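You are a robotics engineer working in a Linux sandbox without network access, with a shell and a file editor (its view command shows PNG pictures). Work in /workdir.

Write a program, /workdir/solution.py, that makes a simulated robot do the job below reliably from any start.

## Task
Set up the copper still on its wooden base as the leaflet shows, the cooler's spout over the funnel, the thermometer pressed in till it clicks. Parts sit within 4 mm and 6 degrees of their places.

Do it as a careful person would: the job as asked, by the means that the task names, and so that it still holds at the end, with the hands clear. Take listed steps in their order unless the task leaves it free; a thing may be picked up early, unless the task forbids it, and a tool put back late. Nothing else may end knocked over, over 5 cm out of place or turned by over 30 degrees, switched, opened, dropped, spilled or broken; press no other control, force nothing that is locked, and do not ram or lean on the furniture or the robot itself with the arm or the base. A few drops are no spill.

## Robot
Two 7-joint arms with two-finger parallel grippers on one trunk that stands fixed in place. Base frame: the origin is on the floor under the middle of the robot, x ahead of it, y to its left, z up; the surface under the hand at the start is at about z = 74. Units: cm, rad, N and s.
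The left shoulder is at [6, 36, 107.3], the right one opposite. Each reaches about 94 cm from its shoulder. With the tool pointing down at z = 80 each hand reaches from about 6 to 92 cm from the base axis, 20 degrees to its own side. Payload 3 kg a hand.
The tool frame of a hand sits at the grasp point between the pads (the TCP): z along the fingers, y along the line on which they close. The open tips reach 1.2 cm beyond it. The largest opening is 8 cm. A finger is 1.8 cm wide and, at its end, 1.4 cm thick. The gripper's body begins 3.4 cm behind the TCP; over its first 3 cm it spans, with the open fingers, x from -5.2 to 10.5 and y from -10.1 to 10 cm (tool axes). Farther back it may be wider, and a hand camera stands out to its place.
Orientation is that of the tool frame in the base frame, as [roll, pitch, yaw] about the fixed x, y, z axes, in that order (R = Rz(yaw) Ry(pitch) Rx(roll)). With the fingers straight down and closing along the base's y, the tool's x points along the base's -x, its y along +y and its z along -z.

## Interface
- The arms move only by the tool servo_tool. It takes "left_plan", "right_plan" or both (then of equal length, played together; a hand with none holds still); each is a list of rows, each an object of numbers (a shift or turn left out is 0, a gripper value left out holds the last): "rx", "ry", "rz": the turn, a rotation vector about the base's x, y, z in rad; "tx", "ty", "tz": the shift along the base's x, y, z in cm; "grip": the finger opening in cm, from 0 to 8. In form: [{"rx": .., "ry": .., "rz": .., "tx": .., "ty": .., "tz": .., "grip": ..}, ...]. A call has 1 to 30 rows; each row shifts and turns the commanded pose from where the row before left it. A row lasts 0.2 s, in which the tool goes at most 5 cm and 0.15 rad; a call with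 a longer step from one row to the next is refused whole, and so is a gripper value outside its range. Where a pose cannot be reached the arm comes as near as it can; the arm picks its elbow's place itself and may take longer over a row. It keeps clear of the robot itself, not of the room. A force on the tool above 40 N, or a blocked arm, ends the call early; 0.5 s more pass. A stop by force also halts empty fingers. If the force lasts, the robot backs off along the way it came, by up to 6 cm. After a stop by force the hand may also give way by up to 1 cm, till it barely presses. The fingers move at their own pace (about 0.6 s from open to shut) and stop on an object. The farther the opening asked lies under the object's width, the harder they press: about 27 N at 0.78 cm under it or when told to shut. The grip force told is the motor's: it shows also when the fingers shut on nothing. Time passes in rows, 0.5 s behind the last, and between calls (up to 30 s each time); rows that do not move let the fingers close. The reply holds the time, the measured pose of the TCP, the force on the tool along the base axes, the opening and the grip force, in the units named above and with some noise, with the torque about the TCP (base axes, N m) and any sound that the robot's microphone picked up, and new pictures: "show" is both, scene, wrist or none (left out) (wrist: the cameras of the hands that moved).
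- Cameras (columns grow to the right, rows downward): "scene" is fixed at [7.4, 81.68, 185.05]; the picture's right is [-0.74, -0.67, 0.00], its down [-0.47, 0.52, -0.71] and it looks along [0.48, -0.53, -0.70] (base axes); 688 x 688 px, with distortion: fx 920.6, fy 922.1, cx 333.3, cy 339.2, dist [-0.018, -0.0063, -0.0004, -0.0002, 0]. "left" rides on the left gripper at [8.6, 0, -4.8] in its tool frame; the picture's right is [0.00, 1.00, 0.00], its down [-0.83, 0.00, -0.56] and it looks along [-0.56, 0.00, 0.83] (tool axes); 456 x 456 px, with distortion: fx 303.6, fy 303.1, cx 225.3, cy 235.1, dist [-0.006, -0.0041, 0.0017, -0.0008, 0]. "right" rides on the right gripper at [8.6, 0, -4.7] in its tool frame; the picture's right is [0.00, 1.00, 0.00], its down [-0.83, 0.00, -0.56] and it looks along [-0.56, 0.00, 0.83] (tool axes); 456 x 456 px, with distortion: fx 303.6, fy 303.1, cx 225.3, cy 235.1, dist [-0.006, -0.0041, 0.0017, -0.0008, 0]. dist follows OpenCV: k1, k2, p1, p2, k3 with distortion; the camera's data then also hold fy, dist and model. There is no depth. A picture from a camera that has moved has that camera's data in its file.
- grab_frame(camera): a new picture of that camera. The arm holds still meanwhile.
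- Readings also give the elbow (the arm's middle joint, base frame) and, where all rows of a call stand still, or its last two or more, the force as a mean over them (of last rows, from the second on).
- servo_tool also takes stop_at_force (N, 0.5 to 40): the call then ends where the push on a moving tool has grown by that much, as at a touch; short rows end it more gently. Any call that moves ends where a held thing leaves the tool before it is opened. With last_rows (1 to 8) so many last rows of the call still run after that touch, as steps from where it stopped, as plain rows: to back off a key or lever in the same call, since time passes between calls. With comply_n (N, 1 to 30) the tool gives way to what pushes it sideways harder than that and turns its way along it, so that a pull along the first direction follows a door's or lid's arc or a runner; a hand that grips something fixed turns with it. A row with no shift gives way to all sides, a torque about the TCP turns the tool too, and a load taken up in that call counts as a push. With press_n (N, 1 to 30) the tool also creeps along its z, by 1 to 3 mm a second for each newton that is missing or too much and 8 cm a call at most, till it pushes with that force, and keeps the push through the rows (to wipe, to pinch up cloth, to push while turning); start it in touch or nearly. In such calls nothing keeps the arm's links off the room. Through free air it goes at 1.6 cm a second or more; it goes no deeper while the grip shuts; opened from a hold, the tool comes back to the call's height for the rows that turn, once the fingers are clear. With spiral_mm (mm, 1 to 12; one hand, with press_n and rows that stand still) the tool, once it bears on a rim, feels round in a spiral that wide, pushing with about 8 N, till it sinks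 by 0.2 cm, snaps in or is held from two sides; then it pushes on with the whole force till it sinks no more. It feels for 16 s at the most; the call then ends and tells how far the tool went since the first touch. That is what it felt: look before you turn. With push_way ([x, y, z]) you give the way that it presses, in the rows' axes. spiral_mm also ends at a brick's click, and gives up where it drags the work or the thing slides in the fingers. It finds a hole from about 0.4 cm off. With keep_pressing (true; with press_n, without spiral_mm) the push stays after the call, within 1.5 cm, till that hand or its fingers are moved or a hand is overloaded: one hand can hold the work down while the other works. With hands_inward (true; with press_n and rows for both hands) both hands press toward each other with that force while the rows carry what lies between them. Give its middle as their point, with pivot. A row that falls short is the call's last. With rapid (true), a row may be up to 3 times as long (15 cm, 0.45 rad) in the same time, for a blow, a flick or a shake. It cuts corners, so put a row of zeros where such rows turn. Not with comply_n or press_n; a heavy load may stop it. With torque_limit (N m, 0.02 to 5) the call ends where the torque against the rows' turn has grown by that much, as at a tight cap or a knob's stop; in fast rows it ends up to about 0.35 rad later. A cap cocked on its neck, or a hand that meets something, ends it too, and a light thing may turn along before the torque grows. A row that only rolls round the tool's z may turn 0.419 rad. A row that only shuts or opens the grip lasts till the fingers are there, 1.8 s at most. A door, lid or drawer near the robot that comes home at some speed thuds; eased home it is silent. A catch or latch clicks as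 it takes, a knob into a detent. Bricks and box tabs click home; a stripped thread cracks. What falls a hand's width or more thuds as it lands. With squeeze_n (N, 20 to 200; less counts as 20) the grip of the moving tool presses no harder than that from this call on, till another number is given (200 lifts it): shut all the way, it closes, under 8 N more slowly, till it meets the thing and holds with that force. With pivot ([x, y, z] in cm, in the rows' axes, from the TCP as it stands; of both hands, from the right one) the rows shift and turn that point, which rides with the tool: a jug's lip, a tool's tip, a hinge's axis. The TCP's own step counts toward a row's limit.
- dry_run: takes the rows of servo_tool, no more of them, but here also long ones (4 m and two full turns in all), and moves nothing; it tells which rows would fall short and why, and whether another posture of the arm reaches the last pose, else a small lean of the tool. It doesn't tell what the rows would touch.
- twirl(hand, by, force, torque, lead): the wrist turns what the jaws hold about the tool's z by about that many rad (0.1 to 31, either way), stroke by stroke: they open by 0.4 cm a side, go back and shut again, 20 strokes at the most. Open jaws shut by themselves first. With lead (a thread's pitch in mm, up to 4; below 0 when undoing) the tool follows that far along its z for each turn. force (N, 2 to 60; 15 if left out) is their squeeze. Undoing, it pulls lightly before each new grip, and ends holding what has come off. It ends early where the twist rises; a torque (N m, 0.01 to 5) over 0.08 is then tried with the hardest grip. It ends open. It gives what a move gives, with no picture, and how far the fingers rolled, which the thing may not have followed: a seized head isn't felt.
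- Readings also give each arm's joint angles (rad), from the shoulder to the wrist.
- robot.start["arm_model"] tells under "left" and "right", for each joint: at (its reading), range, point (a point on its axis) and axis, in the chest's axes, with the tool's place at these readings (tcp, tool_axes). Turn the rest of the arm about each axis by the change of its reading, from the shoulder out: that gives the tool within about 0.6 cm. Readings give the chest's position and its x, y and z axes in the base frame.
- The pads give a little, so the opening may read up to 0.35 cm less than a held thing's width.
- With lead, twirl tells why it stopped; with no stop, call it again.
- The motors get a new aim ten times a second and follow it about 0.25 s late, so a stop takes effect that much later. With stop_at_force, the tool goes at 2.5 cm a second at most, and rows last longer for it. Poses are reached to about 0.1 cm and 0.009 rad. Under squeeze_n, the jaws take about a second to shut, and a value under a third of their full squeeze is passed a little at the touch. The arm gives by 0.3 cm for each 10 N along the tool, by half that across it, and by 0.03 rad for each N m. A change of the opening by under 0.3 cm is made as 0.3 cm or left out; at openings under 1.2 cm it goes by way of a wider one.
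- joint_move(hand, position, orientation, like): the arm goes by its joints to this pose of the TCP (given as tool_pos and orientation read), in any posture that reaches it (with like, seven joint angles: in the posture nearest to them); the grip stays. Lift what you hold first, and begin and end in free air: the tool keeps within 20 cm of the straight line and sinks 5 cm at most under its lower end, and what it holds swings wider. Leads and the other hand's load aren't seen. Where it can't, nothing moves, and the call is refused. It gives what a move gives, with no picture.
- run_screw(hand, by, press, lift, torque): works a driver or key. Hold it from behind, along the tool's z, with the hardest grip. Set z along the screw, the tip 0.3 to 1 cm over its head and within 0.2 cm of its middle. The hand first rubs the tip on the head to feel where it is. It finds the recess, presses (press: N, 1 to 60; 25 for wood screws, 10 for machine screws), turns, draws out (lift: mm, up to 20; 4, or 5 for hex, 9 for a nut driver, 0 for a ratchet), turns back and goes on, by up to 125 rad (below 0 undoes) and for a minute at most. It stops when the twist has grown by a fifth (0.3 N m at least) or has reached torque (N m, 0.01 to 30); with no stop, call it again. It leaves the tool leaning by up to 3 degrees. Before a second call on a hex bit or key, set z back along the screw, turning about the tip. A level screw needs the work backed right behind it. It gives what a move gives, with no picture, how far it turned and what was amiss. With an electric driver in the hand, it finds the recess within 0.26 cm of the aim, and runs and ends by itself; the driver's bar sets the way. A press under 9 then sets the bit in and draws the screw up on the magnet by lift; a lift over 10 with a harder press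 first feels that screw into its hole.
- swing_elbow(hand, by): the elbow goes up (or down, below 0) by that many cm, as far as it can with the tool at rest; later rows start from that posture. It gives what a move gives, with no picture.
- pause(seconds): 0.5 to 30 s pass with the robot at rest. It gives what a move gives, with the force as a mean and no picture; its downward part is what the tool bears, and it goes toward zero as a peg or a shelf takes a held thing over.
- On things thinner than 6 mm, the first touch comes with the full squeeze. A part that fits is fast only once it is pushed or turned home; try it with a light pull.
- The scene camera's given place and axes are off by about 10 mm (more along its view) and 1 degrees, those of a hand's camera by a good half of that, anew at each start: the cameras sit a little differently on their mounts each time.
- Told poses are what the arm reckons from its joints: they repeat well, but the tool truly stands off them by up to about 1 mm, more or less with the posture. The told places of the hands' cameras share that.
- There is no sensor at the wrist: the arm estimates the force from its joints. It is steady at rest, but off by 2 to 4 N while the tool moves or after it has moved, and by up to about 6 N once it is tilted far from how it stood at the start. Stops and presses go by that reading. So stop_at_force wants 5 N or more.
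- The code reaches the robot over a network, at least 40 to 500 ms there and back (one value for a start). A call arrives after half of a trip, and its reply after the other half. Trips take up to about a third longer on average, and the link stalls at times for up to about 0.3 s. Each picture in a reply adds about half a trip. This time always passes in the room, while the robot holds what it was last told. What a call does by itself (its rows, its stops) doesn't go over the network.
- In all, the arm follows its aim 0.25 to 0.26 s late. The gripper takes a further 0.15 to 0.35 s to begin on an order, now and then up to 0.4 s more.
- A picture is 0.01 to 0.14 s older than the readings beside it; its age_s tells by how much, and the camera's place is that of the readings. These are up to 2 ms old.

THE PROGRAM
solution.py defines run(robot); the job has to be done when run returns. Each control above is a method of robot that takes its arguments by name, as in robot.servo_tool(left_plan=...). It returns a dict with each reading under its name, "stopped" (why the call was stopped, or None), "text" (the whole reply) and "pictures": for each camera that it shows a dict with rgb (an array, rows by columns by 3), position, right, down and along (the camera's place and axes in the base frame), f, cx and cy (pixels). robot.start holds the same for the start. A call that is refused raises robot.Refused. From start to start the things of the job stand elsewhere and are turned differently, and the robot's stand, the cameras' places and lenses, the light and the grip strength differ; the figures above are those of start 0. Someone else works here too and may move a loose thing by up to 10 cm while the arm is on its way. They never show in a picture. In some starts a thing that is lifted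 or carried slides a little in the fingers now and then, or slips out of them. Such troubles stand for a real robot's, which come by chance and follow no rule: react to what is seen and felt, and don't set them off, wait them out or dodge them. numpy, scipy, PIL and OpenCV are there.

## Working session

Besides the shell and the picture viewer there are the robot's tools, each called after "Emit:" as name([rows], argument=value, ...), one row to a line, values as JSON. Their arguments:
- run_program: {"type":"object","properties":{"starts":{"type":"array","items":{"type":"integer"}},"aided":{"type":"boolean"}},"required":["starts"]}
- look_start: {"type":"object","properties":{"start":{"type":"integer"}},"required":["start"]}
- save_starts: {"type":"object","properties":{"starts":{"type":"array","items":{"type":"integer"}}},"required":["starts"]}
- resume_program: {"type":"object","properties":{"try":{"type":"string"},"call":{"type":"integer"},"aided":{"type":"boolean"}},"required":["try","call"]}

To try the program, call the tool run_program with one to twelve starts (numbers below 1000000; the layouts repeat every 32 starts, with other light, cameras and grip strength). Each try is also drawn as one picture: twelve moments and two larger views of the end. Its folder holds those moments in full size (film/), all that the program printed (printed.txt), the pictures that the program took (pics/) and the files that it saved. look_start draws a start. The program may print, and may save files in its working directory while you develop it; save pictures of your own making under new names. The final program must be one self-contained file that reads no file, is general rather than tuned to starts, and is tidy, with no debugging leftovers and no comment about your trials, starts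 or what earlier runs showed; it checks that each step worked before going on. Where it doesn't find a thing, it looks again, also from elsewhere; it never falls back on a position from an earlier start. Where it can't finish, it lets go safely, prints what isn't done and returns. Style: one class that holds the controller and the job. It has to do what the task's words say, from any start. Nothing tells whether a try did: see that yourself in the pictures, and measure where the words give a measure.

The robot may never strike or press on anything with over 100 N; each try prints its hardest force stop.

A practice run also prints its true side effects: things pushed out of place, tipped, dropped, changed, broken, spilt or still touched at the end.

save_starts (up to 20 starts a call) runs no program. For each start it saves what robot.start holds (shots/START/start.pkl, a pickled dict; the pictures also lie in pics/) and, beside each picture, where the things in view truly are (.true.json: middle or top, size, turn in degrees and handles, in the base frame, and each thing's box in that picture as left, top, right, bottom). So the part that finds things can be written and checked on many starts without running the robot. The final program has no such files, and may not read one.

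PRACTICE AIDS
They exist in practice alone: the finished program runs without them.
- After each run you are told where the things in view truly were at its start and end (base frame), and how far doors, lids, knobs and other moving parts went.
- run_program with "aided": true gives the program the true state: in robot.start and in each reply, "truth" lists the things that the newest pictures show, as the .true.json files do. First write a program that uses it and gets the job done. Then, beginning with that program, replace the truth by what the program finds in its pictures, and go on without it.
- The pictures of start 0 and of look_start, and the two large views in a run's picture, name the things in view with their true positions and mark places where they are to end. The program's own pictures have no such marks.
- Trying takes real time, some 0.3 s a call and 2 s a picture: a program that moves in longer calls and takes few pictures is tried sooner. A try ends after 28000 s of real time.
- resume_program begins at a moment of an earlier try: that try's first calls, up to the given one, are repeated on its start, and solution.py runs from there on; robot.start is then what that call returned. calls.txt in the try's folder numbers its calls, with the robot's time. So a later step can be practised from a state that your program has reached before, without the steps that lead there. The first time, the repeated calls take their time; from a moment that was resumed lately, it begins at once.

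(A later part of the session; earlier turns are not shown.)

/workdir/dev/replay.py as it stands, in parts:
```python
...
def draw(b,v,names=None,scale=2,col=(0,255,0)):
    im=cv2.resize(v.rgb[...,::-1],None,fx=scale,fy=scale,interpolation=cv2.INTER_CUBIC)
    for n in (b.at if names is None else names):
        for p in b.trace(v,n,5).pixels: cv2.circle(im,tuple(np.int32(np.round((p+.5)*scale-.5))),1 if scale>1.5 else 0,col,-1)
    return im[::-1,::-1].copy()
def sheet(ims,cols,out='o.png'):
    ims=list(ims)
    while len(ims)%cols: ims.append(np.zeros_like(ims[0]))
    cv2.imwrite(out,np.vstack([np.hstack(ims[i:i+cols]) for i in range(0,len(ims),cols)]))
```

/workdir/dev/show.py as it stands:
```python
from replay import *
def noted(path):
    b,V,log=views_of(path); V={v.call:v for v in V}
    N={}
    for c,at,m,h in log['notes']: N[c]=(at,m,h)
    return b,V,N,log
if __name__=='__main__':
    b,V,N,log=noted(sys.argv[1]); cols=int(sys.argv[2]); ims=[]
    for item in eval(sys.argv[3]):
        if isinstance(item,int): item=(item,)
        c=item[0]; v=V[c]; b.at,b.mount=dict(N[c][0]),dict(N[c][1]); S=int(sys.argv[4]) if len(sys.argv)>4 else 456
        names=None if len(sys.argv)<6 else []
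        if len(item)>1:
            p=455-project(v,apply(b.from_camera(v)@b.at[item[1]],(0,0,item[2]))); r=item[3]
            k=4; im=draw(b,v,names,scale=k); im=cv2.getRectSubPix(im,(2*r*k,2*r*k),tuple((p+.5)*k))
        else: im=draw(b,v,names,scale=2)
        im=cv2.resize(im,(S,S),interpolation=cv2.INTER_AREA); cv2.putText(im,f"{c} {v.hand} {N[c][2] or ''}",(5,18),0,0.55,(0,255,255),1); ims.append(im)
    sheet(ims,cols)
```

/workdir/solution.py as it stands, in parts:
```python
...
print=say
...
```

Emit:
run_program(starts=[0,1,7,10,11,12,13,16], aided=true)

```text
start 0: the program ran to its end; ended at 359 s after 235 calls; force stops 0; side effects: none; picture: runs/013_start0/film.png
truly, at the start (base frame, cm): still base middle [78.9, 3.4, 79.2], turned -88.0 degrees; spirit burner middle [63.1, 26.4, 75.9], turned -73.0 degrees; stove ring middle [73.0, 30.5, 77.1], turned -84.0 degrees; copper pot middle [92.3, 30.7, 78.9], turned -114.0 degrees; rosemary sieve middle [58.2, 35.9, 77.4], turned -110.0 degrees; copper dome middle [74.4, 45.8, 78.3], turned -64.0 degrees; small flask middle [61.8, 17.6, 76.3], turned -87.0 degrees; small funnel middle [61.5, -6.9, 77.3], turned -56.0 degrees; copper cooler middle [81.6, -19.9, 78.2], turned -91.0 degrees; copper coil middle [81.9, -31.3, 79.6], turned -97.0 degrees; swan neck pipe middle [66.9, -29.5, 80.2], turned -87.0 degrees; thermometer middle [58.4, -2.5, 77.1], turned -56.0 degrees; pipe holder middle [66.9, -29.5, 77.3], turned -87.0 degrees; drilled block middle [59.9, -4.7, 75.5], turned -56.0 degrees
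truly, at the end (base frame, cm): still base middle [78.9, 3.4, 79.2], turned -88.0 degrees; spirit burner middle [81.6, 11.0, 77.9], turned -151.0 degrees; stove ring middle [81.6, 11.0, 79.1], turned -88.0 degrees; copper pot middle [81.6, 10.9, 86.1], turned -131.0 degrees; copper dome middle [81.6, 10.9, 94.4], turned -90.0 degrees; small flask middle [73.7, -4.4, 78.3], turned -85.0 degrees; small funnel middle [73.7, -4.4, 81.0], turned 23.0 degrees; copper cooler middle [79.8, -4.1, 87.7], turned -87.0 degrees; copper coil middle [73.5, -12.9, 77.6], turned -179.0 degrees; swan neck pipe middle [66.9, -29.5, 80.2], turned -87.0 degrees; thermometer middle [58.4, -2.5, 77.1], turned -56.0 degrees; pipe holder middle [66.9, -29.5, 77.3], turned -87.0 degrees
done 8 slid:cooler lost:coil unconfirmed:coil search:coil:0 search:coil:0 search:coil:0 search:coil:0 search:coil:0 search:coil:0 search:coil:0 search:coil:0 [(208, 'thud')]

start 1: the program ran to its end; ended at 443 s after 280 calls; force stops 0; side effects: none; picture: runs/013_start1/film.png
truly, at the start (base frame, cm): still base middle [79.2, 4.1, 79.2], turned -83.0 degrees; spirit burner middle [59.8, 28.4, 75.9], turned -93.0 degrees; stove ring middle [71.0, 28.2, 77.1], turned -92.0 degrees; copper pot middle [84.2, 28.1, 78.9], turned -97.0 degrees; rosemary sieve middle [58.8, 39.2, 77.4], turned -95.0 degrees; copper dome middle [82.5, 45.3, 78.3], turned -118.0 degrees; small flask middle [63.6, 11.7, 76.3], turned -100.0 degrees; small funnel middle [58.0, -0.8, 77.3], turned -93.0 degrees; copper cooler middle [84.1, -19.9, 78.2], turned -83.0 degrees; copper coil middle [77.3, -33.0, 79.6], turned -70.0 degrees; swan neck pipe middle [62.1, -23.8, 80.2], turned -107.0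 degrees; thermometer middle [58.3, 4.6, 77.1], turned -93.0 degrees; pipe holder middle [62.1, -23.8, 77.3], turned -107.0 degrees; drilled block middle [58.1, 1.9, 75.5], turned -93.0 degrees
truly, at the end (base frame, cm): still base middle [79.2, 4.1, 79.2], turned -83.0 degrees; copper pot middle [81.4, 11.9, 86.1], turned -109.0 degrees; copper dome middle [81.4, 11.9, 94.4], turned -151.0 degrees; small flask middle [74.8, -4.0, 78.3], turned -72.0 degrees; small funnel middle [74.9, -4.0, 81.0], turned -154.0 degrees; copper cooler middle [80.8, -3.3, 87.7], turned -82.0 degrees; copper coil middle [83.2, -3.0, 89.5], turned -39.0 degrees; swan neck pipe middle [82.2, 4.5, 98.3], turned -83.0 degrees; thermometer middle [81.3, 11.9, 103.0], turned -33.0 degrees; pipe holder middle [62.1, -23.8, 77.3], turned -107.0 degrees
done 11 unconfirmed:stove search:stove:1 again:stove slid:flask slid:pipe [(274, 'snap')]

start 7: the program ran to its end; ended at 399 s after 268 calls; force stops 0; side effects: none; picture: runs/013_start7/film.png
truly, at the start (base frame, cm): still base middle [75.4, 5.9, 79.2], turned -97.0 degrees; spirit burner middle [62.7, 27.0, 75.9], turned -77.0 degrees; stove ring middle [73.7, 30.2, 77.1], turned -84.0 degrees; copper pot middle [87.9, 31.1, 78.9], turned -98.0 degrees; rosemary sieve middle [66.4, 40.2, 77.4], turned -88.0 degrees; copper dome middle [75.3, 43.4, 78.3], turned -81.0 degrees; small flask middle [58.1, 8.4, 76.3], turned -91.0 degrees; small funnel middle [57.3, -9.1, 77.3], turned -92.0 degrees; copper cooler middle [86.8, -17.8, 78.2], turned -91.0 degrees; copper coil middle [80.4, -30.4, 79.6], turned -69.0 degrees; swan neck pipe middle [62.8, -24.0, 80.2], turned -100.0 degrees; thermometer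 middle [57.6, -3.7, 77.1], turned -92.0 degrees; pipe holder middle [62.8, -24.0, 77.3], turned -100.0 degrees; drilled block middle [57.5, -6.4, 75.5], turned -92.0 degrees
truly, at the end (base frame, cm): still base middle [75.4, 5.9, 79.2], turned -97.0 degrees; spirit burner middle [79.4, 13.0, 77.9], turned -103.0 degrees; stove ring middle [79.3, 13.0, 79.1], turned -97.0 degrees; copper pot middle [79.4, 13.0, 86.1], turned -116.0 degrees; copper dome middle [79.5, 13.0, 94.4], turned -108.0 degrees; small flask middle [69.1, -0.9, 78.3], turned -87.0 degrees; small funnel middle [69.2, -0.9, 81.0], turned -157.0 degrees; copper cooler middle [75.0, -1.6, 87.7], turned -96.0 degrees; copper coil middle [77.4, -1.8, 89.5], turned -48.0 degrees; swan neck pipe middle [78.4, 5.6, 98.3], turned -98.0 degrees; thermometer middle [79.5, 13.0, 103.0], turned -77.0 degrees; pipe holder middle [62.8, -24.0, 77.3], turned -100.0 degrees
done 11 slid:flask [(262, 'snap')]

start 10: the program ran to its end; ended at 432 s after 283 calls; force stops 0; side effects: none; picture: runs/013_start10/film.png
truly, at the start (base frame, cm): still base middle [77.3, 5.6, 79.2], turned -93.0 degrees; spirit burner middle [61.3, 26.4, 75.9], turned -95.0 degrees; stove ring middle [73.2, 28.6, 77.1], turned -108.0 degrees; copper pot middle [89.8, 29.4, 78.9], turned -85.0 degrees; rosemary sieve middle [70.2, 41.1, 77.4], turned -60.0 degrees; copper dome middle [85.9, 42.5, 78.3], turned -107.0 degrees; small flask middle [56.7, 17.7, 76.3], turned -87.0 degrees; small funnel middle [61.6, 1.2, 77.3], turned -84.0 degrees; copper cooler middle [80.8, -18.5, 78.2], turned -87.0 degrees; copper coil middle [85.6, -31.8, 79.6], turned -89.0 degrees; swan neck pipe middle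 [63.8, -28.0, 80.2], turned -59.0 degrees; thermometer middle [61.0, 6.6, 77.1], turned -84.0 degrees; pipe holder middle [63.8, -28.0, 77.3], turned -59.0 degrees; drilled block middle [61.3, 3.9, 75.5], turned -84.0 degrees
truly, at the end (base frame, cm): still base middle [77.3, 5.6, 79.2], turned -93.0 degrees; stove ring middle [80.7, 13.0, 79.1], turned -93.0 degrees; copper pot middle [80.8, 13.0, 86.1], turned -98.0 degrees; copper dome middle [80.9, 13.0, 94.4], turned -120.0 degrees; small flask middle [71.6, -1.6, 78.3], turned -60.0 degrees; small funnel middle [71.6, -1.7, 81.0], turned -170.0 degrees; copper cooler middle [77.6, -1.9, 87.7], turned -92.0 degrees; copper coil middle [80.0, -2.0, 89.5], turned -58.0 degrees; swan neck pipe middle [80.5, 5.5, 98.3], turned -94.0 degrees; thermometer middle [80.9, 13.0, 103.0], turned -30.0 degrees; pipe holder middle [63.8, -28.0, 77.3], turned -59.0 degrees
done 11 lost:stove unconfirmed:stove search:stove:1 again:stove slid:cooler slid:pipe lost:pipe [(277, 'snap')]

start 11: the program ran to its end; ended at 459 s after 280 calls; force stops 0; side effects: none; picture: runs/013_start11/film.png
truly, at the start (base frame, cm): still base middle [78.1, 5.4, 79.2], turned -78.0 degrees; spirit burner middle [56.7, 24.4, 75.9], turned -84.0 degrees; stove ring middle [73.3, 28.8, 77.1], turned -81.0 degrees; copper pot middle [87.6, 31.3, 78.9], turned -95.0 degrees; rosemary sieve middle [62.0, 39.5, 77.4], turned -104.0 degrees; copper dome middle [71.4, 46.4, 78.3], turned -82.0 degrees; small flask middle [59.1, 12.1, 76.3], turned -122.0 degrees; small funnel middle [60.0, -11.7, 77.3], turned -91.0 degrees; copper cooler middle [82.7, -18.8, 78.2], turned -93.0 degrees; copper coil middle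 [78.2, -32.2, 79.6], turned -107.0 degrees; swan neck pipe middle [62.0, -25.9, 80.2], turned -74.0 degrees; thermometer middle [60.0, -6.3, 77.1], turned -91.0 degrees; pipe holder middle [62.0, -25.9, 77.3], turned -74.0 degrees; drilled block middle [60.0, -9.0, 75.5], turned -91.0 degrees
truly, at the end (base frame, cm): still base middle [78.1, 5.4, 79.2], turned -78.0 degrees; stove ring middle [79.7, 13.3, 79.1], turned -78.0 degrees; copper pot middle [79.7, 13.3, 86.1], turned -113.0 degrees; copper dome middle [79.7, 13.3, 94.4], turned -110.0 degrees; small flask middle [74.2, -3.1, 78.3], turned -110.0 degrees; small funnel middle [74.2, -3.0, 81.0], turned 1.0 degrees; copper cooler middle [80.2, -1.8, 87.7], turned -78.0 degrees; copper coil middle [82.6, -1.3, 89.5], turned -79.0 degrees; swan neck pipe middle [81.2, 6.0, 98.3], turned -79.0 degrees; thermometer middle [79.8, 13.3, 103.0], turned -29.0 degrees; pipe holder middle [62.0, -25.9, 77.3], turned -74.0 degrees
done 11 slid:flask unconfirmed:coil search:coil:1 again:coil [(274, 'snap')]

start 12: the program ran to its end; ended at 391 s after 269 calls; force stops 0; side effects: none; picture: runs/013_start12/film.png
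truly, at the start (base frame, cm): still base middle [78.6, 3.0, 79.2], turned -88.0 degrees; spirit burner middle [61.6, 27.8, 75.9], turned -53.0 degrees; stove ring middle [77.1, 26.9, 77.1], turned -62.0 degrees; copper pot middle [90.8, 29.1, 78.9], turned -88.0 degrees; rosemary sieve middle [60.0, 40.1, 77.4], turned -95.0 degrees; copper dome middle [72.1, 44.4, 78.3], turned -103.0 degrees; small flask middle [60.6, 11.8, 76.3], turned -91.0 degrees; small funnel middle [60.4, -9.8, 77.3], turned -89.0 degrees; copper cooler middle [82.1, -18.8, 78.2], turned -82.0 degrees; copper coil middle [80.3, -30.0, 79.6], turned -108.0 degrees; swan neck pipe middle [66.8, -25.3, 80.2], turned -73.0 degrees; thermometer middle [60.3, -4.4, 77.1], turned -89.0 degrees; pipe holder middle [66.8, -25.3, 77.3], turned -73.0 degrees; drilled block middle [60.4, -7.1, 75.5], turned -89.0 degrees
truly, at the end (base frame, cm): still base middle [78.6, 3.0, 79.2], turned -88.0 degrees; spirit burner middle [81.3, 10.6, 77.9], turned -61.0 degrees; stove ring middle [81.4, 10.6, 79.1], turned -88.0 degrees; copper pot middle [81.4, 10.6, 86.1], turned -106.0 degrees; copper dome middle [81.3, 10.6, 94.4], turned -130.0 degrees; small flask middle [73.5, -4.7, 78.3], turned -87.0 degrees; small funnel middle [73.5, -4.7, 81.0], turned -139.0 degrees; copper cooler middle [79.5, -4.5, 87.7], turned -87.0 degrees; copper coil middle [81.8, -4.4, 89.5], turned -90.0 degrees; swan neck pipe middle [81.6, 3.1, 98.3], turned -88.0 degrees; thermometer middle [81.3, 10.6, 103.0], turned -29.0 degrees; pipe holder middle [66.8, -25.3, 77.3], turned -73.0 degrees
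done 11 slid:flask [(263, 'snap')]

start 13: the program ran to its end; ended at 689 s after 602 calls; force stops 0; side effects: none; picture: runs/013_start13/film.png
truly, at the start (base frame, cm): still base middle [80.3, 4.4, 79.2], turned -78.0 degrees; spirit burner middle [59.2, 28.6, 75.9], turned -75.0 degrees; stove ring middle [74.2, 31.4, 77.1], turned -90.0 degrees; copper pot middle [86.1, 30.4, 78.9], turned -89.0 degrees; rosemary sieve middle [60.1, 39.9, 77.4], turned -91.0 degrees; copper dome middle [75.3, 44.7, 78.3], turned -70.0 degrees; small flask middle [62.8, 18.0, 76.3], turned -112.0 degrees; small funnel middle [61.5, 1.7, 77.3], turned -108.0 degrees; copper cooler middle [81.7, -20.0, 78.2], turned -81.0 degrees; copper coil middle [80.7, -31.3, 79.6], turned -109.0 degrees; swan neck pipe middle [62.6, -28.5, 80.2], turned -64.0 degrees; thermometer middle [63.2, 6.8, 77.1], turned -108.0 degrees; drilled block middle [62.3, 4.2, 75.5], turned -108.0 degrees; pipe holder middle [62.6, -28.5, 77.3], turned -64.0 degrees
truly, at the end (base frame, cm): still base middle [80.3, 4.4, 79.2], turned -78.0 degrees; spirit burner middle [81.7, 12.3, 77.9], turned -101.0 degrees; stove ring middle [81.6, 12.3, 79.1], turned -138.0 degrees; copper pot middle [81.6, 12.3, 86.1], turned -107.0 degrees; copper dome middle [81.6, 12.3, 94.4], turned -98.0 degrees; small flask middle [76.5, -4.1, 78.3], turned -105.0 degrees; small funnel middle [76.5, -4.1, 81.0], turned -148.0 degrees; copper cooler middle [82.0, -19.9, 78.2], turned -81.0 degrees; copper coil middle [80.7, -31.3, 79.6], turned -109.0 degrees; swan neck pipe middle [62.6, -28.5, 80.2], turned -64.0 degrees; pipe holder middle [62.6, -28.5, 77.3], turned -64.0 degrees
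done 7 slid:flask slid:flask jam:flask jam:flask jam:flask jam:cooler jam:cooler jam:cooler jam:cooler jam:cooler jam:cooler again:cooler jam:cooler jam:cooler jam:cooler jam:cooler jam:cooler jam:cooler again:cooler jam:cooler jam:cooler jam:cooler jam:cooler jam:cooler jam:cooler slid:cooler again:cooler jam:cooler jam:cooler jam:cooler jam:cooler jam:cooler jam:cooler again:cooler jam:cooler jam:cooler jam:cooler jam:cooler jam:cooler jam:cooler []

start 16: the program ran to its end; ended at 462 s after 278 calls; force stops 0; side effects: none; picture: runs/013_start16/film.png
truly, at the start (base frame, cm): still base middle [77.5, 3.1, 79.2], turned -91.0 degrees; spirit burner middle [59.3, 24.2, 75.9], turned -83.0 degrees; stove ring middle [70.3, 25.8, 77.1], turned -79.0 degrees; copper pot middle [87.7, 29.8, 78.9], turned -89.0 degrees; rosemary sieve middle [59.3, 36.0, 77.4], turned -122.0 degrees; copper dome middle [73.4, 40.3, 78.3], turned -105.0 degrees; small flask middle [61.2, 12.3, 76.3], turned -71.0 degrees; small funnel middle [59.5, -1.5, 77.3], turned -124.0 degrees; copper cooler middle [79.1, -19.7, 78.2], turned -84.0 degrees; copper coil middle [76.7, -33.9, 79.6], turned -87.0 degrees; swan neck pipe middle [62.1, -25.8, 80.2], turned -68.0 degrees; thermometer middle [62.5, 3.0, 77.1], turned -124.0 degrees; pipe holder middle [62.1, -25.8, 77.3], turned -68.0 degrees; drilled block middle [61.0, 0.7, 75.5], turned -124.0 degrees; leaflet middle [106.8, -20.6, 87.3], turned -91.0 degrees
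truly, at the end (base frame, cm): still base middle [77.5, 3.1, 79.2], turned -91.0 degrees; spirit burner middle [80.6, 10.6, 77.9], turned -83.0 degrees; stove ring middle [80.6, 10.5, 79.1], turned -91.0 degrees; copper pot middle [80.7, 10.5, 86.1], turned -110.0 degrees; copper dome middle [80.7, 10.5, 94.4], turned -127.0 degrees; small flask middle [71.8, -4.3, 78.3], turned -40.0 degrees; small funnel middle [71.8, -4.3, 81.0], turned -151.0 degrees; copper cooler middle [78.1, -4.4, 87.7], turned -91.0 degrees; copper coil middle [80.4, -4.4, 89.5], turned -56.0 degrees; swan neck pipe middle [80.5, 3.0, 98.3], turned -91.0 degrees; thermometer middle [80.7, 10.5, 103.0], turned -110.0 degrees; pipe holder middle [62.1, -25.8, 77.3], turned -68.0 degrees
done 11 unconfirmed:coil search:coil:1 again:coil [(272, 'snap')]
```

```bash
cd /workdir/dev; python3 t_slide.py ../runs/013_start* | grep -v snap | cut -c1-130; grep -h cpu ../runs/013*/dev.txt | tr '\n' ';'; echo; grep -A16 "== flask" ../runs/013_start13/dev.txt | cut -c1-150 | head -24; grep -A16 "== cooler" ../runs/013_start13/dev.txt | cut -c1-150 | head -18; grep -A22 "== pipe" ../runs/013_start10/dev.txt | cut -c1-150;  grep -A8 "== coil" ../runs/013_start0/dev.txt | cut -c1-150
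```

```text
../runs/013_start0
  call 186 cooler slid [0.05 0.12 0.16] world [-0.06  0.11 -0.17] tilt 0 1 since 185
  call 187 cooler slid [-0.11 -0.08  0.16] world [ 0.17  0.01 -0.12] tilt 1 3 since 186
  call 208 stopped in row 12 (right hand): the held thing left the tool; the commanded pose is now th
  call 208 heard thud
  call 209 coil moved [-0.4  2.5 -0.1] tilt 45 yaw -93.0 -97.0 since 208
  call 210 coil moved [-4.7  4.3 -3.2] tilt 90 yaw -97.0 -180.0 since 209
  call 211 coil moved [-3.1  0.   0. ] tilt 90 yaw -180.0 -179.0 since 210
../runs/013_start1
  call 54 stove moved [-6.5  2.   0. ] tilt 0 yaw -92.0 -93.0 since 53
../runs/013_start10
  call 60 stopped in row 8 (left hand): the held thing left the tool; the commanded pose is now the 
  call 251 pipe slid [0.41 0.04 0.57] world [ 0.18  0.08 -0.68] tilt 1 3 since 250
../runs/013_start11
  call 205 coil moved [-4.9 -4.9  0. ] tilt 0 yaw -107.0 -104.0 since 204
../runs/013_start12
../runs/013_start13
  call 436 cooler slid [ 0.01 -0.    0.43] world [ 0.16  0.09 -0.39] tilt 0 2 since 435
../runs/013_start16
  call 202 coil moved [-5.4 -4.8  0. ] tilt 0 yaw -87.0 -86.0 since 201
../runs/013_start7
cpu 71 MB 404;cpu 58 MB 405;cpu 54 MB 404;cpu 55 MB 404;cpu 53 MB 408;cpu 68 MB 405;cpu 57 MB 404;cpu 54 MB 408;
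== flask left cost 0.8 call 135 q [0.09 0.28]
  confirm 137 flask [62.99 17.96 -0.  ] y0.0 l0.0 d [ 0.09 -0.   -0.  ] e0.92 c0.72 n113 TRUE d[ 0.19 -0.04  0.04] tilt0 
  confirm 140 flask [63.17 17.79 -0.  ] y0.0 l0.0 d [ 0.18 -0.17 -0.  ] e0.71 c0.77 n126 TRUE d[ 0.37 -0.21  0.04] tilt0 
  track 142 w2.11 a0.07>0.73 n104 d [ 0.14  0.02 -0.31] [-0.22 -0.28  0.25] TRUE d[0.1  0.   0.02] tilt0 
  track 145 w2.09 a0.23>0.48 n101 d [-0.36  0.13  0.1 ] [0.19 1.46 0.05] TRUE d[-0.17  0.14  0.05] tilt0 
    seat base e0.51 d[ 0.09 -0.08  0.05]
  track 147 w2.09 a0.49>0.49 n101 TRUE d[-0.22  0.05  0.1 ] tilt2 
    seat base e0.44 d[ 0.16 -0.06  0.05]
   [call 149] STOP stopped in row 7 (left hand): touch
  track 150 w2.09 a0.51>0.51 n101 TRUE d[-0.2   0.1   0.08] tilt2 
   [call 152] STOP stopped in row 4 (left hand): touch
  track 153 w2.09 a0.49>0.49 n101 TRUE d[-0.18  0.09  0.1 ] tilt2 
  lowered [ 0.08 -0.06  0.56]
  track 155 w2.09 a0.49>0.49 n101 TRUE d[-0.22  0.09  0.06] tilt2 
    seat base e0.44 d[ 0.12 -0.09  0.05]
  track 157 w2.09 a0.47>0.52 n101 d [-0.    0.01 -0.01] [-0.15  0.42  0.09] TRUE d[-0.16  0.07  0.07] tilt2 
    seat base e0.41 d[ 0.15 -0.08  0.05]
== cooler right cost 0.9 call 208 q [ 0.27 -0.01]
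  confirm 210 cooler [ 83.91 -19.57  -0.  ] y-79.4 l0.0 d [-0.32  0.19 -0.  ] e0.79 c0.32 n359 TRUE d[-0.1  -0.01  0.05] tilt0 
  confirm 213 cooler [ 84.06 -19.49  -0.  ] y-80.6 l0.0 d [0.15 0.08 0.  ] e0.80 c0.53 n192 TRUE d[0.05 0.12 0.05] tilt0 
  track 215 w0.40 a0.16>0.66 n207 d [-0.1   0.04  0.18] [-0.35  0.75  0.58] TRUE d[-0.27 -0.02  0.16] tilt0 
  track 218 w0.40 a0.24>0.67 n210 d [ 0.07  0.08 -0.16] [-0.    0.46  0.88] TRUE d[-0.08 -0.03  0.08] tilt1 
    seat base e0.29 d[ 0.09 -0.08  0.05]
  track 220 w0.40 a0.61>0.61 n210 TRUE d[-0.12 -0.08  0.12] tilt1 
    seat base e0.27 d[ 0.06 -0.05  0.05]
   [call 222] STOP stopped in row 8 (right hand): touch
  track 223 w0.40 a0.48>0.58 n210 d [-0.02 -0.02  0.01] [-0.3   0.46 -0.08] TRUE d[-0.11 -0.01  0.11] tilt2 
   [call 225] STOP stopped in row 5 (right hand): touch
  track 226 w0.40 a0.29>0.63 n210 d [-0.01 -0.03  0.03] [-0.24  0.09 -0.07] TRUE d[-0.12 -0.08  0.17] tilt1 
  lowered [ 0.1 -0.1  1. ]
  track 228 w0.40 a0.56>0.66 n210 d [ 0.    0.01 -0.06] [-0.45  0.66  0.04] TRUE d[-0.06 -0.03  0.08] tilt1 
    seat base e0.31 d[ 0.07 -0.01  0.05]
  track 230 w0.40 a0.56>0.65 n210 d [ 0.01  0.01 -0.01] [ 0.18 -0.24  0.02] TRUE d[-0.03 -0.    0.1 ] tilt3 
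    seat base e0.31 d[0.09 0.01 0.05]
--
== pipe left cost 3.4 call 241 q [ 0.34 -0.47]
  confirm 244 pipe [ 63.82 -27.92   1.6 ] y-58.6 l0.0 d [-0.04  0.07  0.  ] e0.70 c0.56 n211 TRUE d[ 0.02  0.08 -0.  ] tilt0 
  confirm 247 pipe [ 63.85 -27.98   1.6 ] y-58.5 l0.0 d [ 0.04 -0.06  0.  ] e0.66 c0.36 n358 TRUE d[0.05 0.02 0.  ] tilt0 
  track 249 w1.13 a0.10>0.40 n372 d [ 0.09  0.04 -0.01] [ 0.29 -0.55  0.  ] TRUE d[-0.04  0.09  0.  ] tilt1 
  track 252 w1.12 a0.07>0.27 n330 d [ 0.18  0.69 -1.16] [5.77 0.35 1.24] TRUE d[ 0.23  0.24 -0.52] tilt3 NO
  confirm 256 pipe [80.36  5.48 19.7 ] y-93.3 l0.0 d [-0.08 -0.03 -0.  ] e0.79 c0.67 n130 TRUE d[-0.04 -0.02  0.  ] tilt0 
== thermometer left cost 0.8 call 258 q [0.28 0.28]
  confirm 260 thermometer [61.04  6.61  0.88] y-85.7 l0.0 d [-0.    0.02  0.  ] e0.62 c0.67 n123 TRUE d[ 0.04  0.01 -0.01] tilt0 
  confirm 263 thermometer [61.07  6.52  0.88] y-85.7 l0.0 d [ 0.03 -0.09  0.  ] e0.47 c0.31 n191 TRUE d[ 0.07 -0.08 -0.  ] tilt0 
  track 265 w3.28 a0.43>0.77 n147 d [0.05 0.   0.01] [-0.41 -0.07  0.12] TRUE d[-0.01  0.03  0.02] tilt0 
  track 268 w3.28 a0.65>0.65 n147 TRUE d[0.01 0.02 0.05] tilt0 
    seat pipe e0.82 d[0.   0.06 0.  ]
  track 270 w3.28 a0.67>0.67 n147 TRUE d[-0.03  0.04  0.05] tilt0 
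    seat pipe e0.79 d[0.04 0.05 0.  ]
   [call 272] STOP stopped in row 17 (left hand): touch
  track 273 w3.28 a0.39>0.68 n147 d [-0.04 -0.    0.  ] [-0.03  0.63  0.  ] TRUE d[-0.06  0.02  0.01] tilt0 
  lowered [-0.05 -0.02  0.4 ]
   [call 277] {'heard': 'snap'}
  confirm 282 thermometer [80.95 13.04 26.8 ] y-32.6 l0.0 d [ 0.06 -0.    0.  ] e0.70 c0.56 n125 TRUE d[0.05 0.04 0.02] tilt0 
cpu 54 MB 404
left [0.59 0.   1.18] [-0.43  0.34  0.3 ]
right [0.29 0.11 0.71] [0.34 0.23 0.14]
== coil right cost 0.5 call 199 q [-0.1   0.25]
  confirm 201 coil [ 81.93 -31.3   -0.  ] y-75.0 l0.0 d [ 0.05  0.04 -0.  ] e0.68 c0.65 n711 TRUE d[ 0.03 -0.   -0.01] tilt0 
  confirm 204 coil [ 81.99 -31.29   0.  ] y-78.9 l0.0 d [0.06 0.01 0.  ] e0.67 c0.63 n1025 TRUE d[ 0.09  0.01 -0.  ] tilt0 
  track 206 w2.24 a0.60>0.90 n1114 d [-0.01  0.03 -0.  ] [0.04 0.01 0.06] TRUE d[0.03 0.01 0.  ] tilt0 
   [call 208] STOP stopped in row 12 (right hand): the held thing left the tool
   [call 208] {'heard': 'thud'}
  track 209 w0.00 a0.04>0.04 n1090 TRUE d[ 0.75 -1.57 18.64] tilt45 NO
  confirm 213 coil [81.84 -4.23  9.9 ] y-67.1 l0.0 d [-0.32 -0.24  0.  ] e0.21 c0.03 n71 TRUE d[ 8.34  8.67 11.9 ] tilt90 NO
  search coil 2 0.14 NOT FOUND 
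```

```bash
cd /workdir/dev; cat > show2.py <<'EOF'
from show import *
def restore(b,N,log,c):
    b.at,b.mount=dict(N[c][0]),dict(N[c][1]); l=log.get('lines',{}).get(c)
    b.held=Record(name=N[c][2],outline=l[0],grip=l[1]) if l and N[c][2] else None
if __name__=='__main__':
    ims=[]; S=int(sys.argv[2])
    for run,cs in eval(sys.argv[3]):
        b,V,N,log=noted('../runs/'+run)
        for c in cs:
            restore(b,N,log,abs(c)); im=cv2.resize(draw(b,V[abs(c)],None if c>0 else [],scale=2),(S,S),interpolation=cv2.INTER_AREA); cv2.putText(im,f"{run[-7:]} {abs(c)} {N[abs(c)][2] or ''}",(5,18),0,0.55,(0,255,255),1); ims.append(im)
    sheet(ims,int(sys.argv[1]))
EOF
python3 show2.py 3 560 "[('013_start10',[247,249,252]),('013_start13',[140,147,220])]"; grep -A75 "== cooler" ../runs/013_start13/dev.txt | grep -E "lowered" | head -6
```

```text
  lowered [ 0.1 -0.1  1. ]
  lowered [0.13 0.   0.9 ]
  lowered [ 0.32 -0.15  0.97]
  lowered [-0.13  0.08  0.87]
  lowered [0.12 0.29 0.94]
  lowered [ 0.08 -0.29  0.95]
```

View /workdir/dev/o.png

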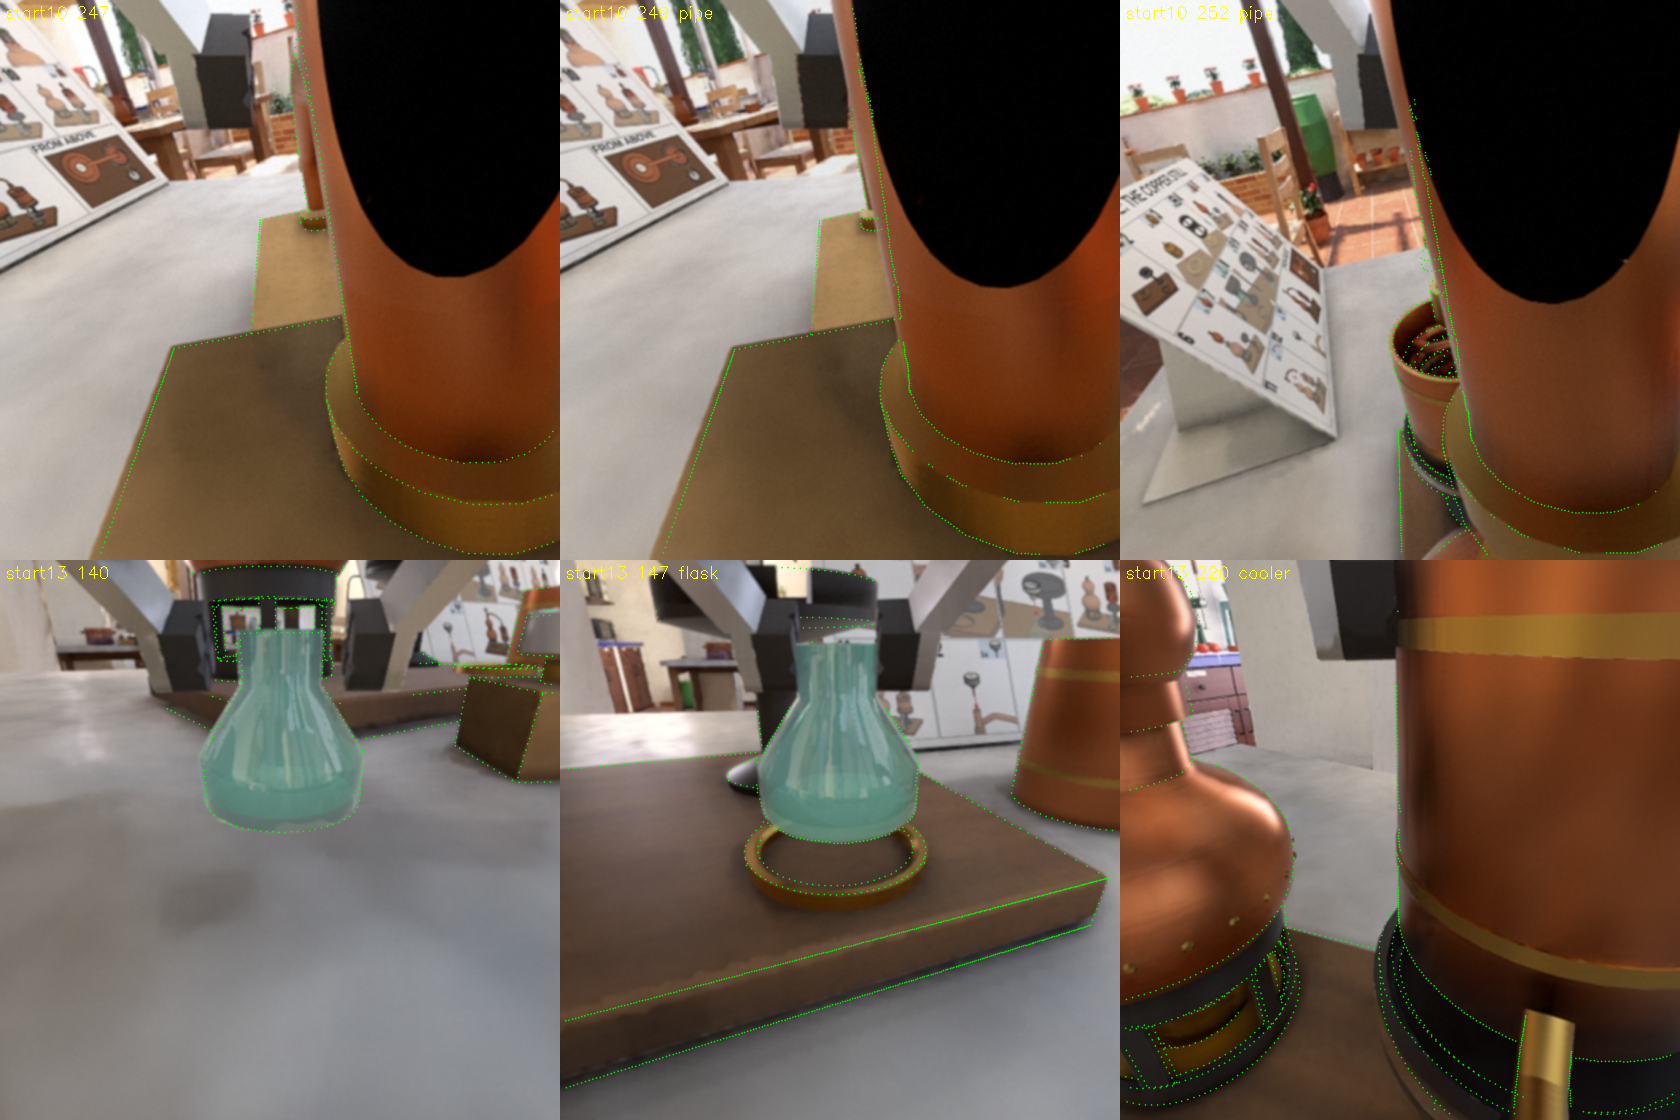

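```bash
cd /workdir/dev; cat > x_spiral.py <<'EOF'
import numpy as np
def run(robot):
    def show(r):
        t=[t for t in r.get('truth',[]) if 'cooler' in t['name'] or 'base' in t['name']]
        print(r['time_s'],r['right_tool_pos'],r['right_orientation'],r['right_force'],r['stopped'],{k:v for k,v in r.items() if not k.startswith(('left','right','chest')) and k not in('text','pictures','truth','time_s','stopped')},[(x['centre'],x['yaw'],x['tilt']) for x in t])
    show(robot.start)
    r=robot.servo_tool(right_plan=[{}]*3,press_n=8,spiral_mm=4,push_way=[0,0,-1],show='wrist'); show(r); print(r['text'][-600:])
    r=robot.pause(seconds=1); show(r)
EOF
cp x_spiral.py ../solution.py
```

```text
(no output)
```

Emit:
resume_program(try="013_start13", call=222, aided=true)

```text
start 13: the program ran to its end; ended at 319 s after 2 calls; force stops 0; side effects: still cooler is still touched; picture: runs/014_start13/film.png
truly, at the start (base frame, cm): still base middle [80.3, 4.4, 79.2], turned -78.0 degrees; spirit burner middle [59.2, 28.6, 75.9], turned -75.0 degrees; stove ring middle [74.2, 31.4, 77.1], turned -90.0 degrees; copper pot middle [86.1, 30.4, 78.9], turned -89.0 degrees; rosemary sieve middle [60.1, 39.9, 77.4], turned -91.0 degrees; copper dome middle [75.3, 44.7, 78.3], turned -70.0 degrees; small flask middle [62.8, 18.0, 76.3], turned -112.0 degrees; small funnel middle [61.5, 1.7, 77.3], turned -108.0 degrees; copper cooler middle [81.7, -20.0, 78.2], turned -81.0 degrees; copper coil middle [80.7, -31.3, 79.6], turned -109.0 degrees; swan neck pipe middle [62.6, -28.5, 80.2], turned -64.0 degrees; thermometer middle [63.2, 6.8, 77.1], turned -108.0 degrees; drilled block middle [62.3, 4.2, 75.5], turned -108.0 degrees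; pipe holder middle [62.6, -28.5, 77.3], turned -64.0 degrees
truly, at the end (base frame, cm): still base middle [80.3, 4.4, 79.2], turned -78.0 degrees; spirit burner middle [81.7, 12.3, 77.9], turned -101.0 degrees; stove ring middle [81.6, 12.3, 79.1], turned -138.0 degrees; copper pot middle [81.6, 12.3, 86.1], turned -107.0 degrees; rosemary sieve middle [81.6, 12.3, 90.4], turned -109.0 degrees; copper dome middle [81.6, 12.3, 94.4], turned -98.0 degrees; small flask middle [76.5, -4.1, 78.3], turned -105.0 degrees; small funnel middle [76.5, -4.1, 81.0], turned -148.0 degrees; copper cooler middle [82.5, -2.9, 87.8], turned -78.0 degrees; copper coil middle [80.7, -31.3, 79.6], turned -109.0 degrees; swan neck pipe middle [62.6, -28.5, 80.2], turned -64.0 degrees; thermometer middle [63.2, 6.8, 77.1], turned -108.0 degrees; drilled block middle [62.3, 4.2, 75.5], turned -108.0 degrees; leaflet middle [107.3, -25.9, 87.3], turned -81.0 degrees; pipe holder middle [62.6, -28.5, 77.3], turned -64.0 degrees
 36.47, 31.49], [11.28, 34.2, 32.18], [44.55, 24.79, 13.54], [44.55, 24.79, 13.54], [53.04, 22.42, 2.86]], 'axis': [[0.0, 0.0, -1.0], [0.1775, 0.9841, 0.0], [0.0829, -0.015, -0.9964], [0.2763, 0.961, 0.0086], [-0.7328, 0.2049, 0.6488], [0.2687, 0.9632, -0.0007], [-0.0012, 0.0011, 1.0]], 'slides': [False, False, False, False, False, False, False], 'tcp': [53.05, 22.41, -7.14], 'tool_axes': [[-1.0, -0.0012, -0.0012], [-0.0012, 1.0, -0.0011], [0.0012, -0.0011, -1.0]]}, 'right': {'at': [0.31241, -0.12584, 0.09111, 2.27539, 0.01361, 0.99431, 0.3934], 'range': [[-2.86234, 2.86234], [-1.72788, 1.72788], [-2.86234, 2.86234], [0.10472, 3.03687], [-2.86234, 2.86234], [-0.57596, 3.12414], [-3.64774, 2.07694]], 'point': [[6.0, -36.0, 0.0], [6.0, -36.0, 0.0], [2.22, -37.22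, 31.35], [9.75, -34.0, 32.38], [43.53, -19.78, 18.27], [43.53, -19.78, 18.27], [51.63, -16.4, 7.54]], 'axis': [[0.0, 0.0, 1.0], [-0.3074, 0.9516, 0.0], [-0.1195, -0.0386, 0.9921], [-0.3919, 0.9199, -0.0114], [0.7723, 0.3223, -0.5474], [-0.3851, 0.9229, 0.0], [-0.0025, -0.001, -1.0]], 'slides': [False, False, False, False, False, False, False], 'tcp': [51.6, -16.41, -2.46], 'tool_axes': [[-1.0, -0.0019, 0.0025], [-0.0019, 1.0, -0.001], [-0.0025, -0.001, -1.0]]}}} [([80.3, 4.4, 79.2], -78.0, 0), ([83.1, -2.7, 88.6], -77.0, 2)]
317.1 [82.61, 0.78, 91.31] [-3.14, 0.487, -2.576] [-2.1, 1.0, -1.0] stopped in row 3 (right hand): it sank and bears again, or is held from two sides; the commanded pose is now the measured one {'the right tool went since the first touch': [-0.38, -0.17, -0.9], 'stopped in row 3 (right hand)': 'it sank and bears again, or is held from two sides; the commanded pose is now the measured one'} [([80.3, 4.4, 79.2], -78.0, 0), ([82.5, -2.9, 87.8], -78.0, 0)]
: [-2.1, 1.0, -1.0]
right_mean force: [-2.73, 1.59, 3.4]
right_moment: [-0.03, -0.42, -0.02]
right_gripper_width: 0.4
right_grip_force: 41.6
right_joint angles: [0.37, 0.96, 0.11, 1.169, -0.037, 0.532, -0.127]
right_elbow: [34.21, -24.1, 118.68]
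right joints allow a turn about the tool's z of: [2.443, -3.84]
the right tool went since the first touch: [-0.38, -0.17, -0.9]
chest position: [0.01, -0.0, 107.28]
chest axes: [[1.0, 0.0, 0.0], [0.0, 1.0, 0.0], [0.0, 0.0, 1.0]]
stopped in row 3 (right hand): it sank and bears again, or is held from two sides; the commanded pose is now the measured one
318.7 [82.61, 0.79, 91.3] [-3.138, 0.489, -2.575] [-1.4, 0.7, -1.3] None {} [([80.3, 4.4, 79.2], -78.0, 0), ([82.5, -2.9, 87.8], -78.0, 0)]
```

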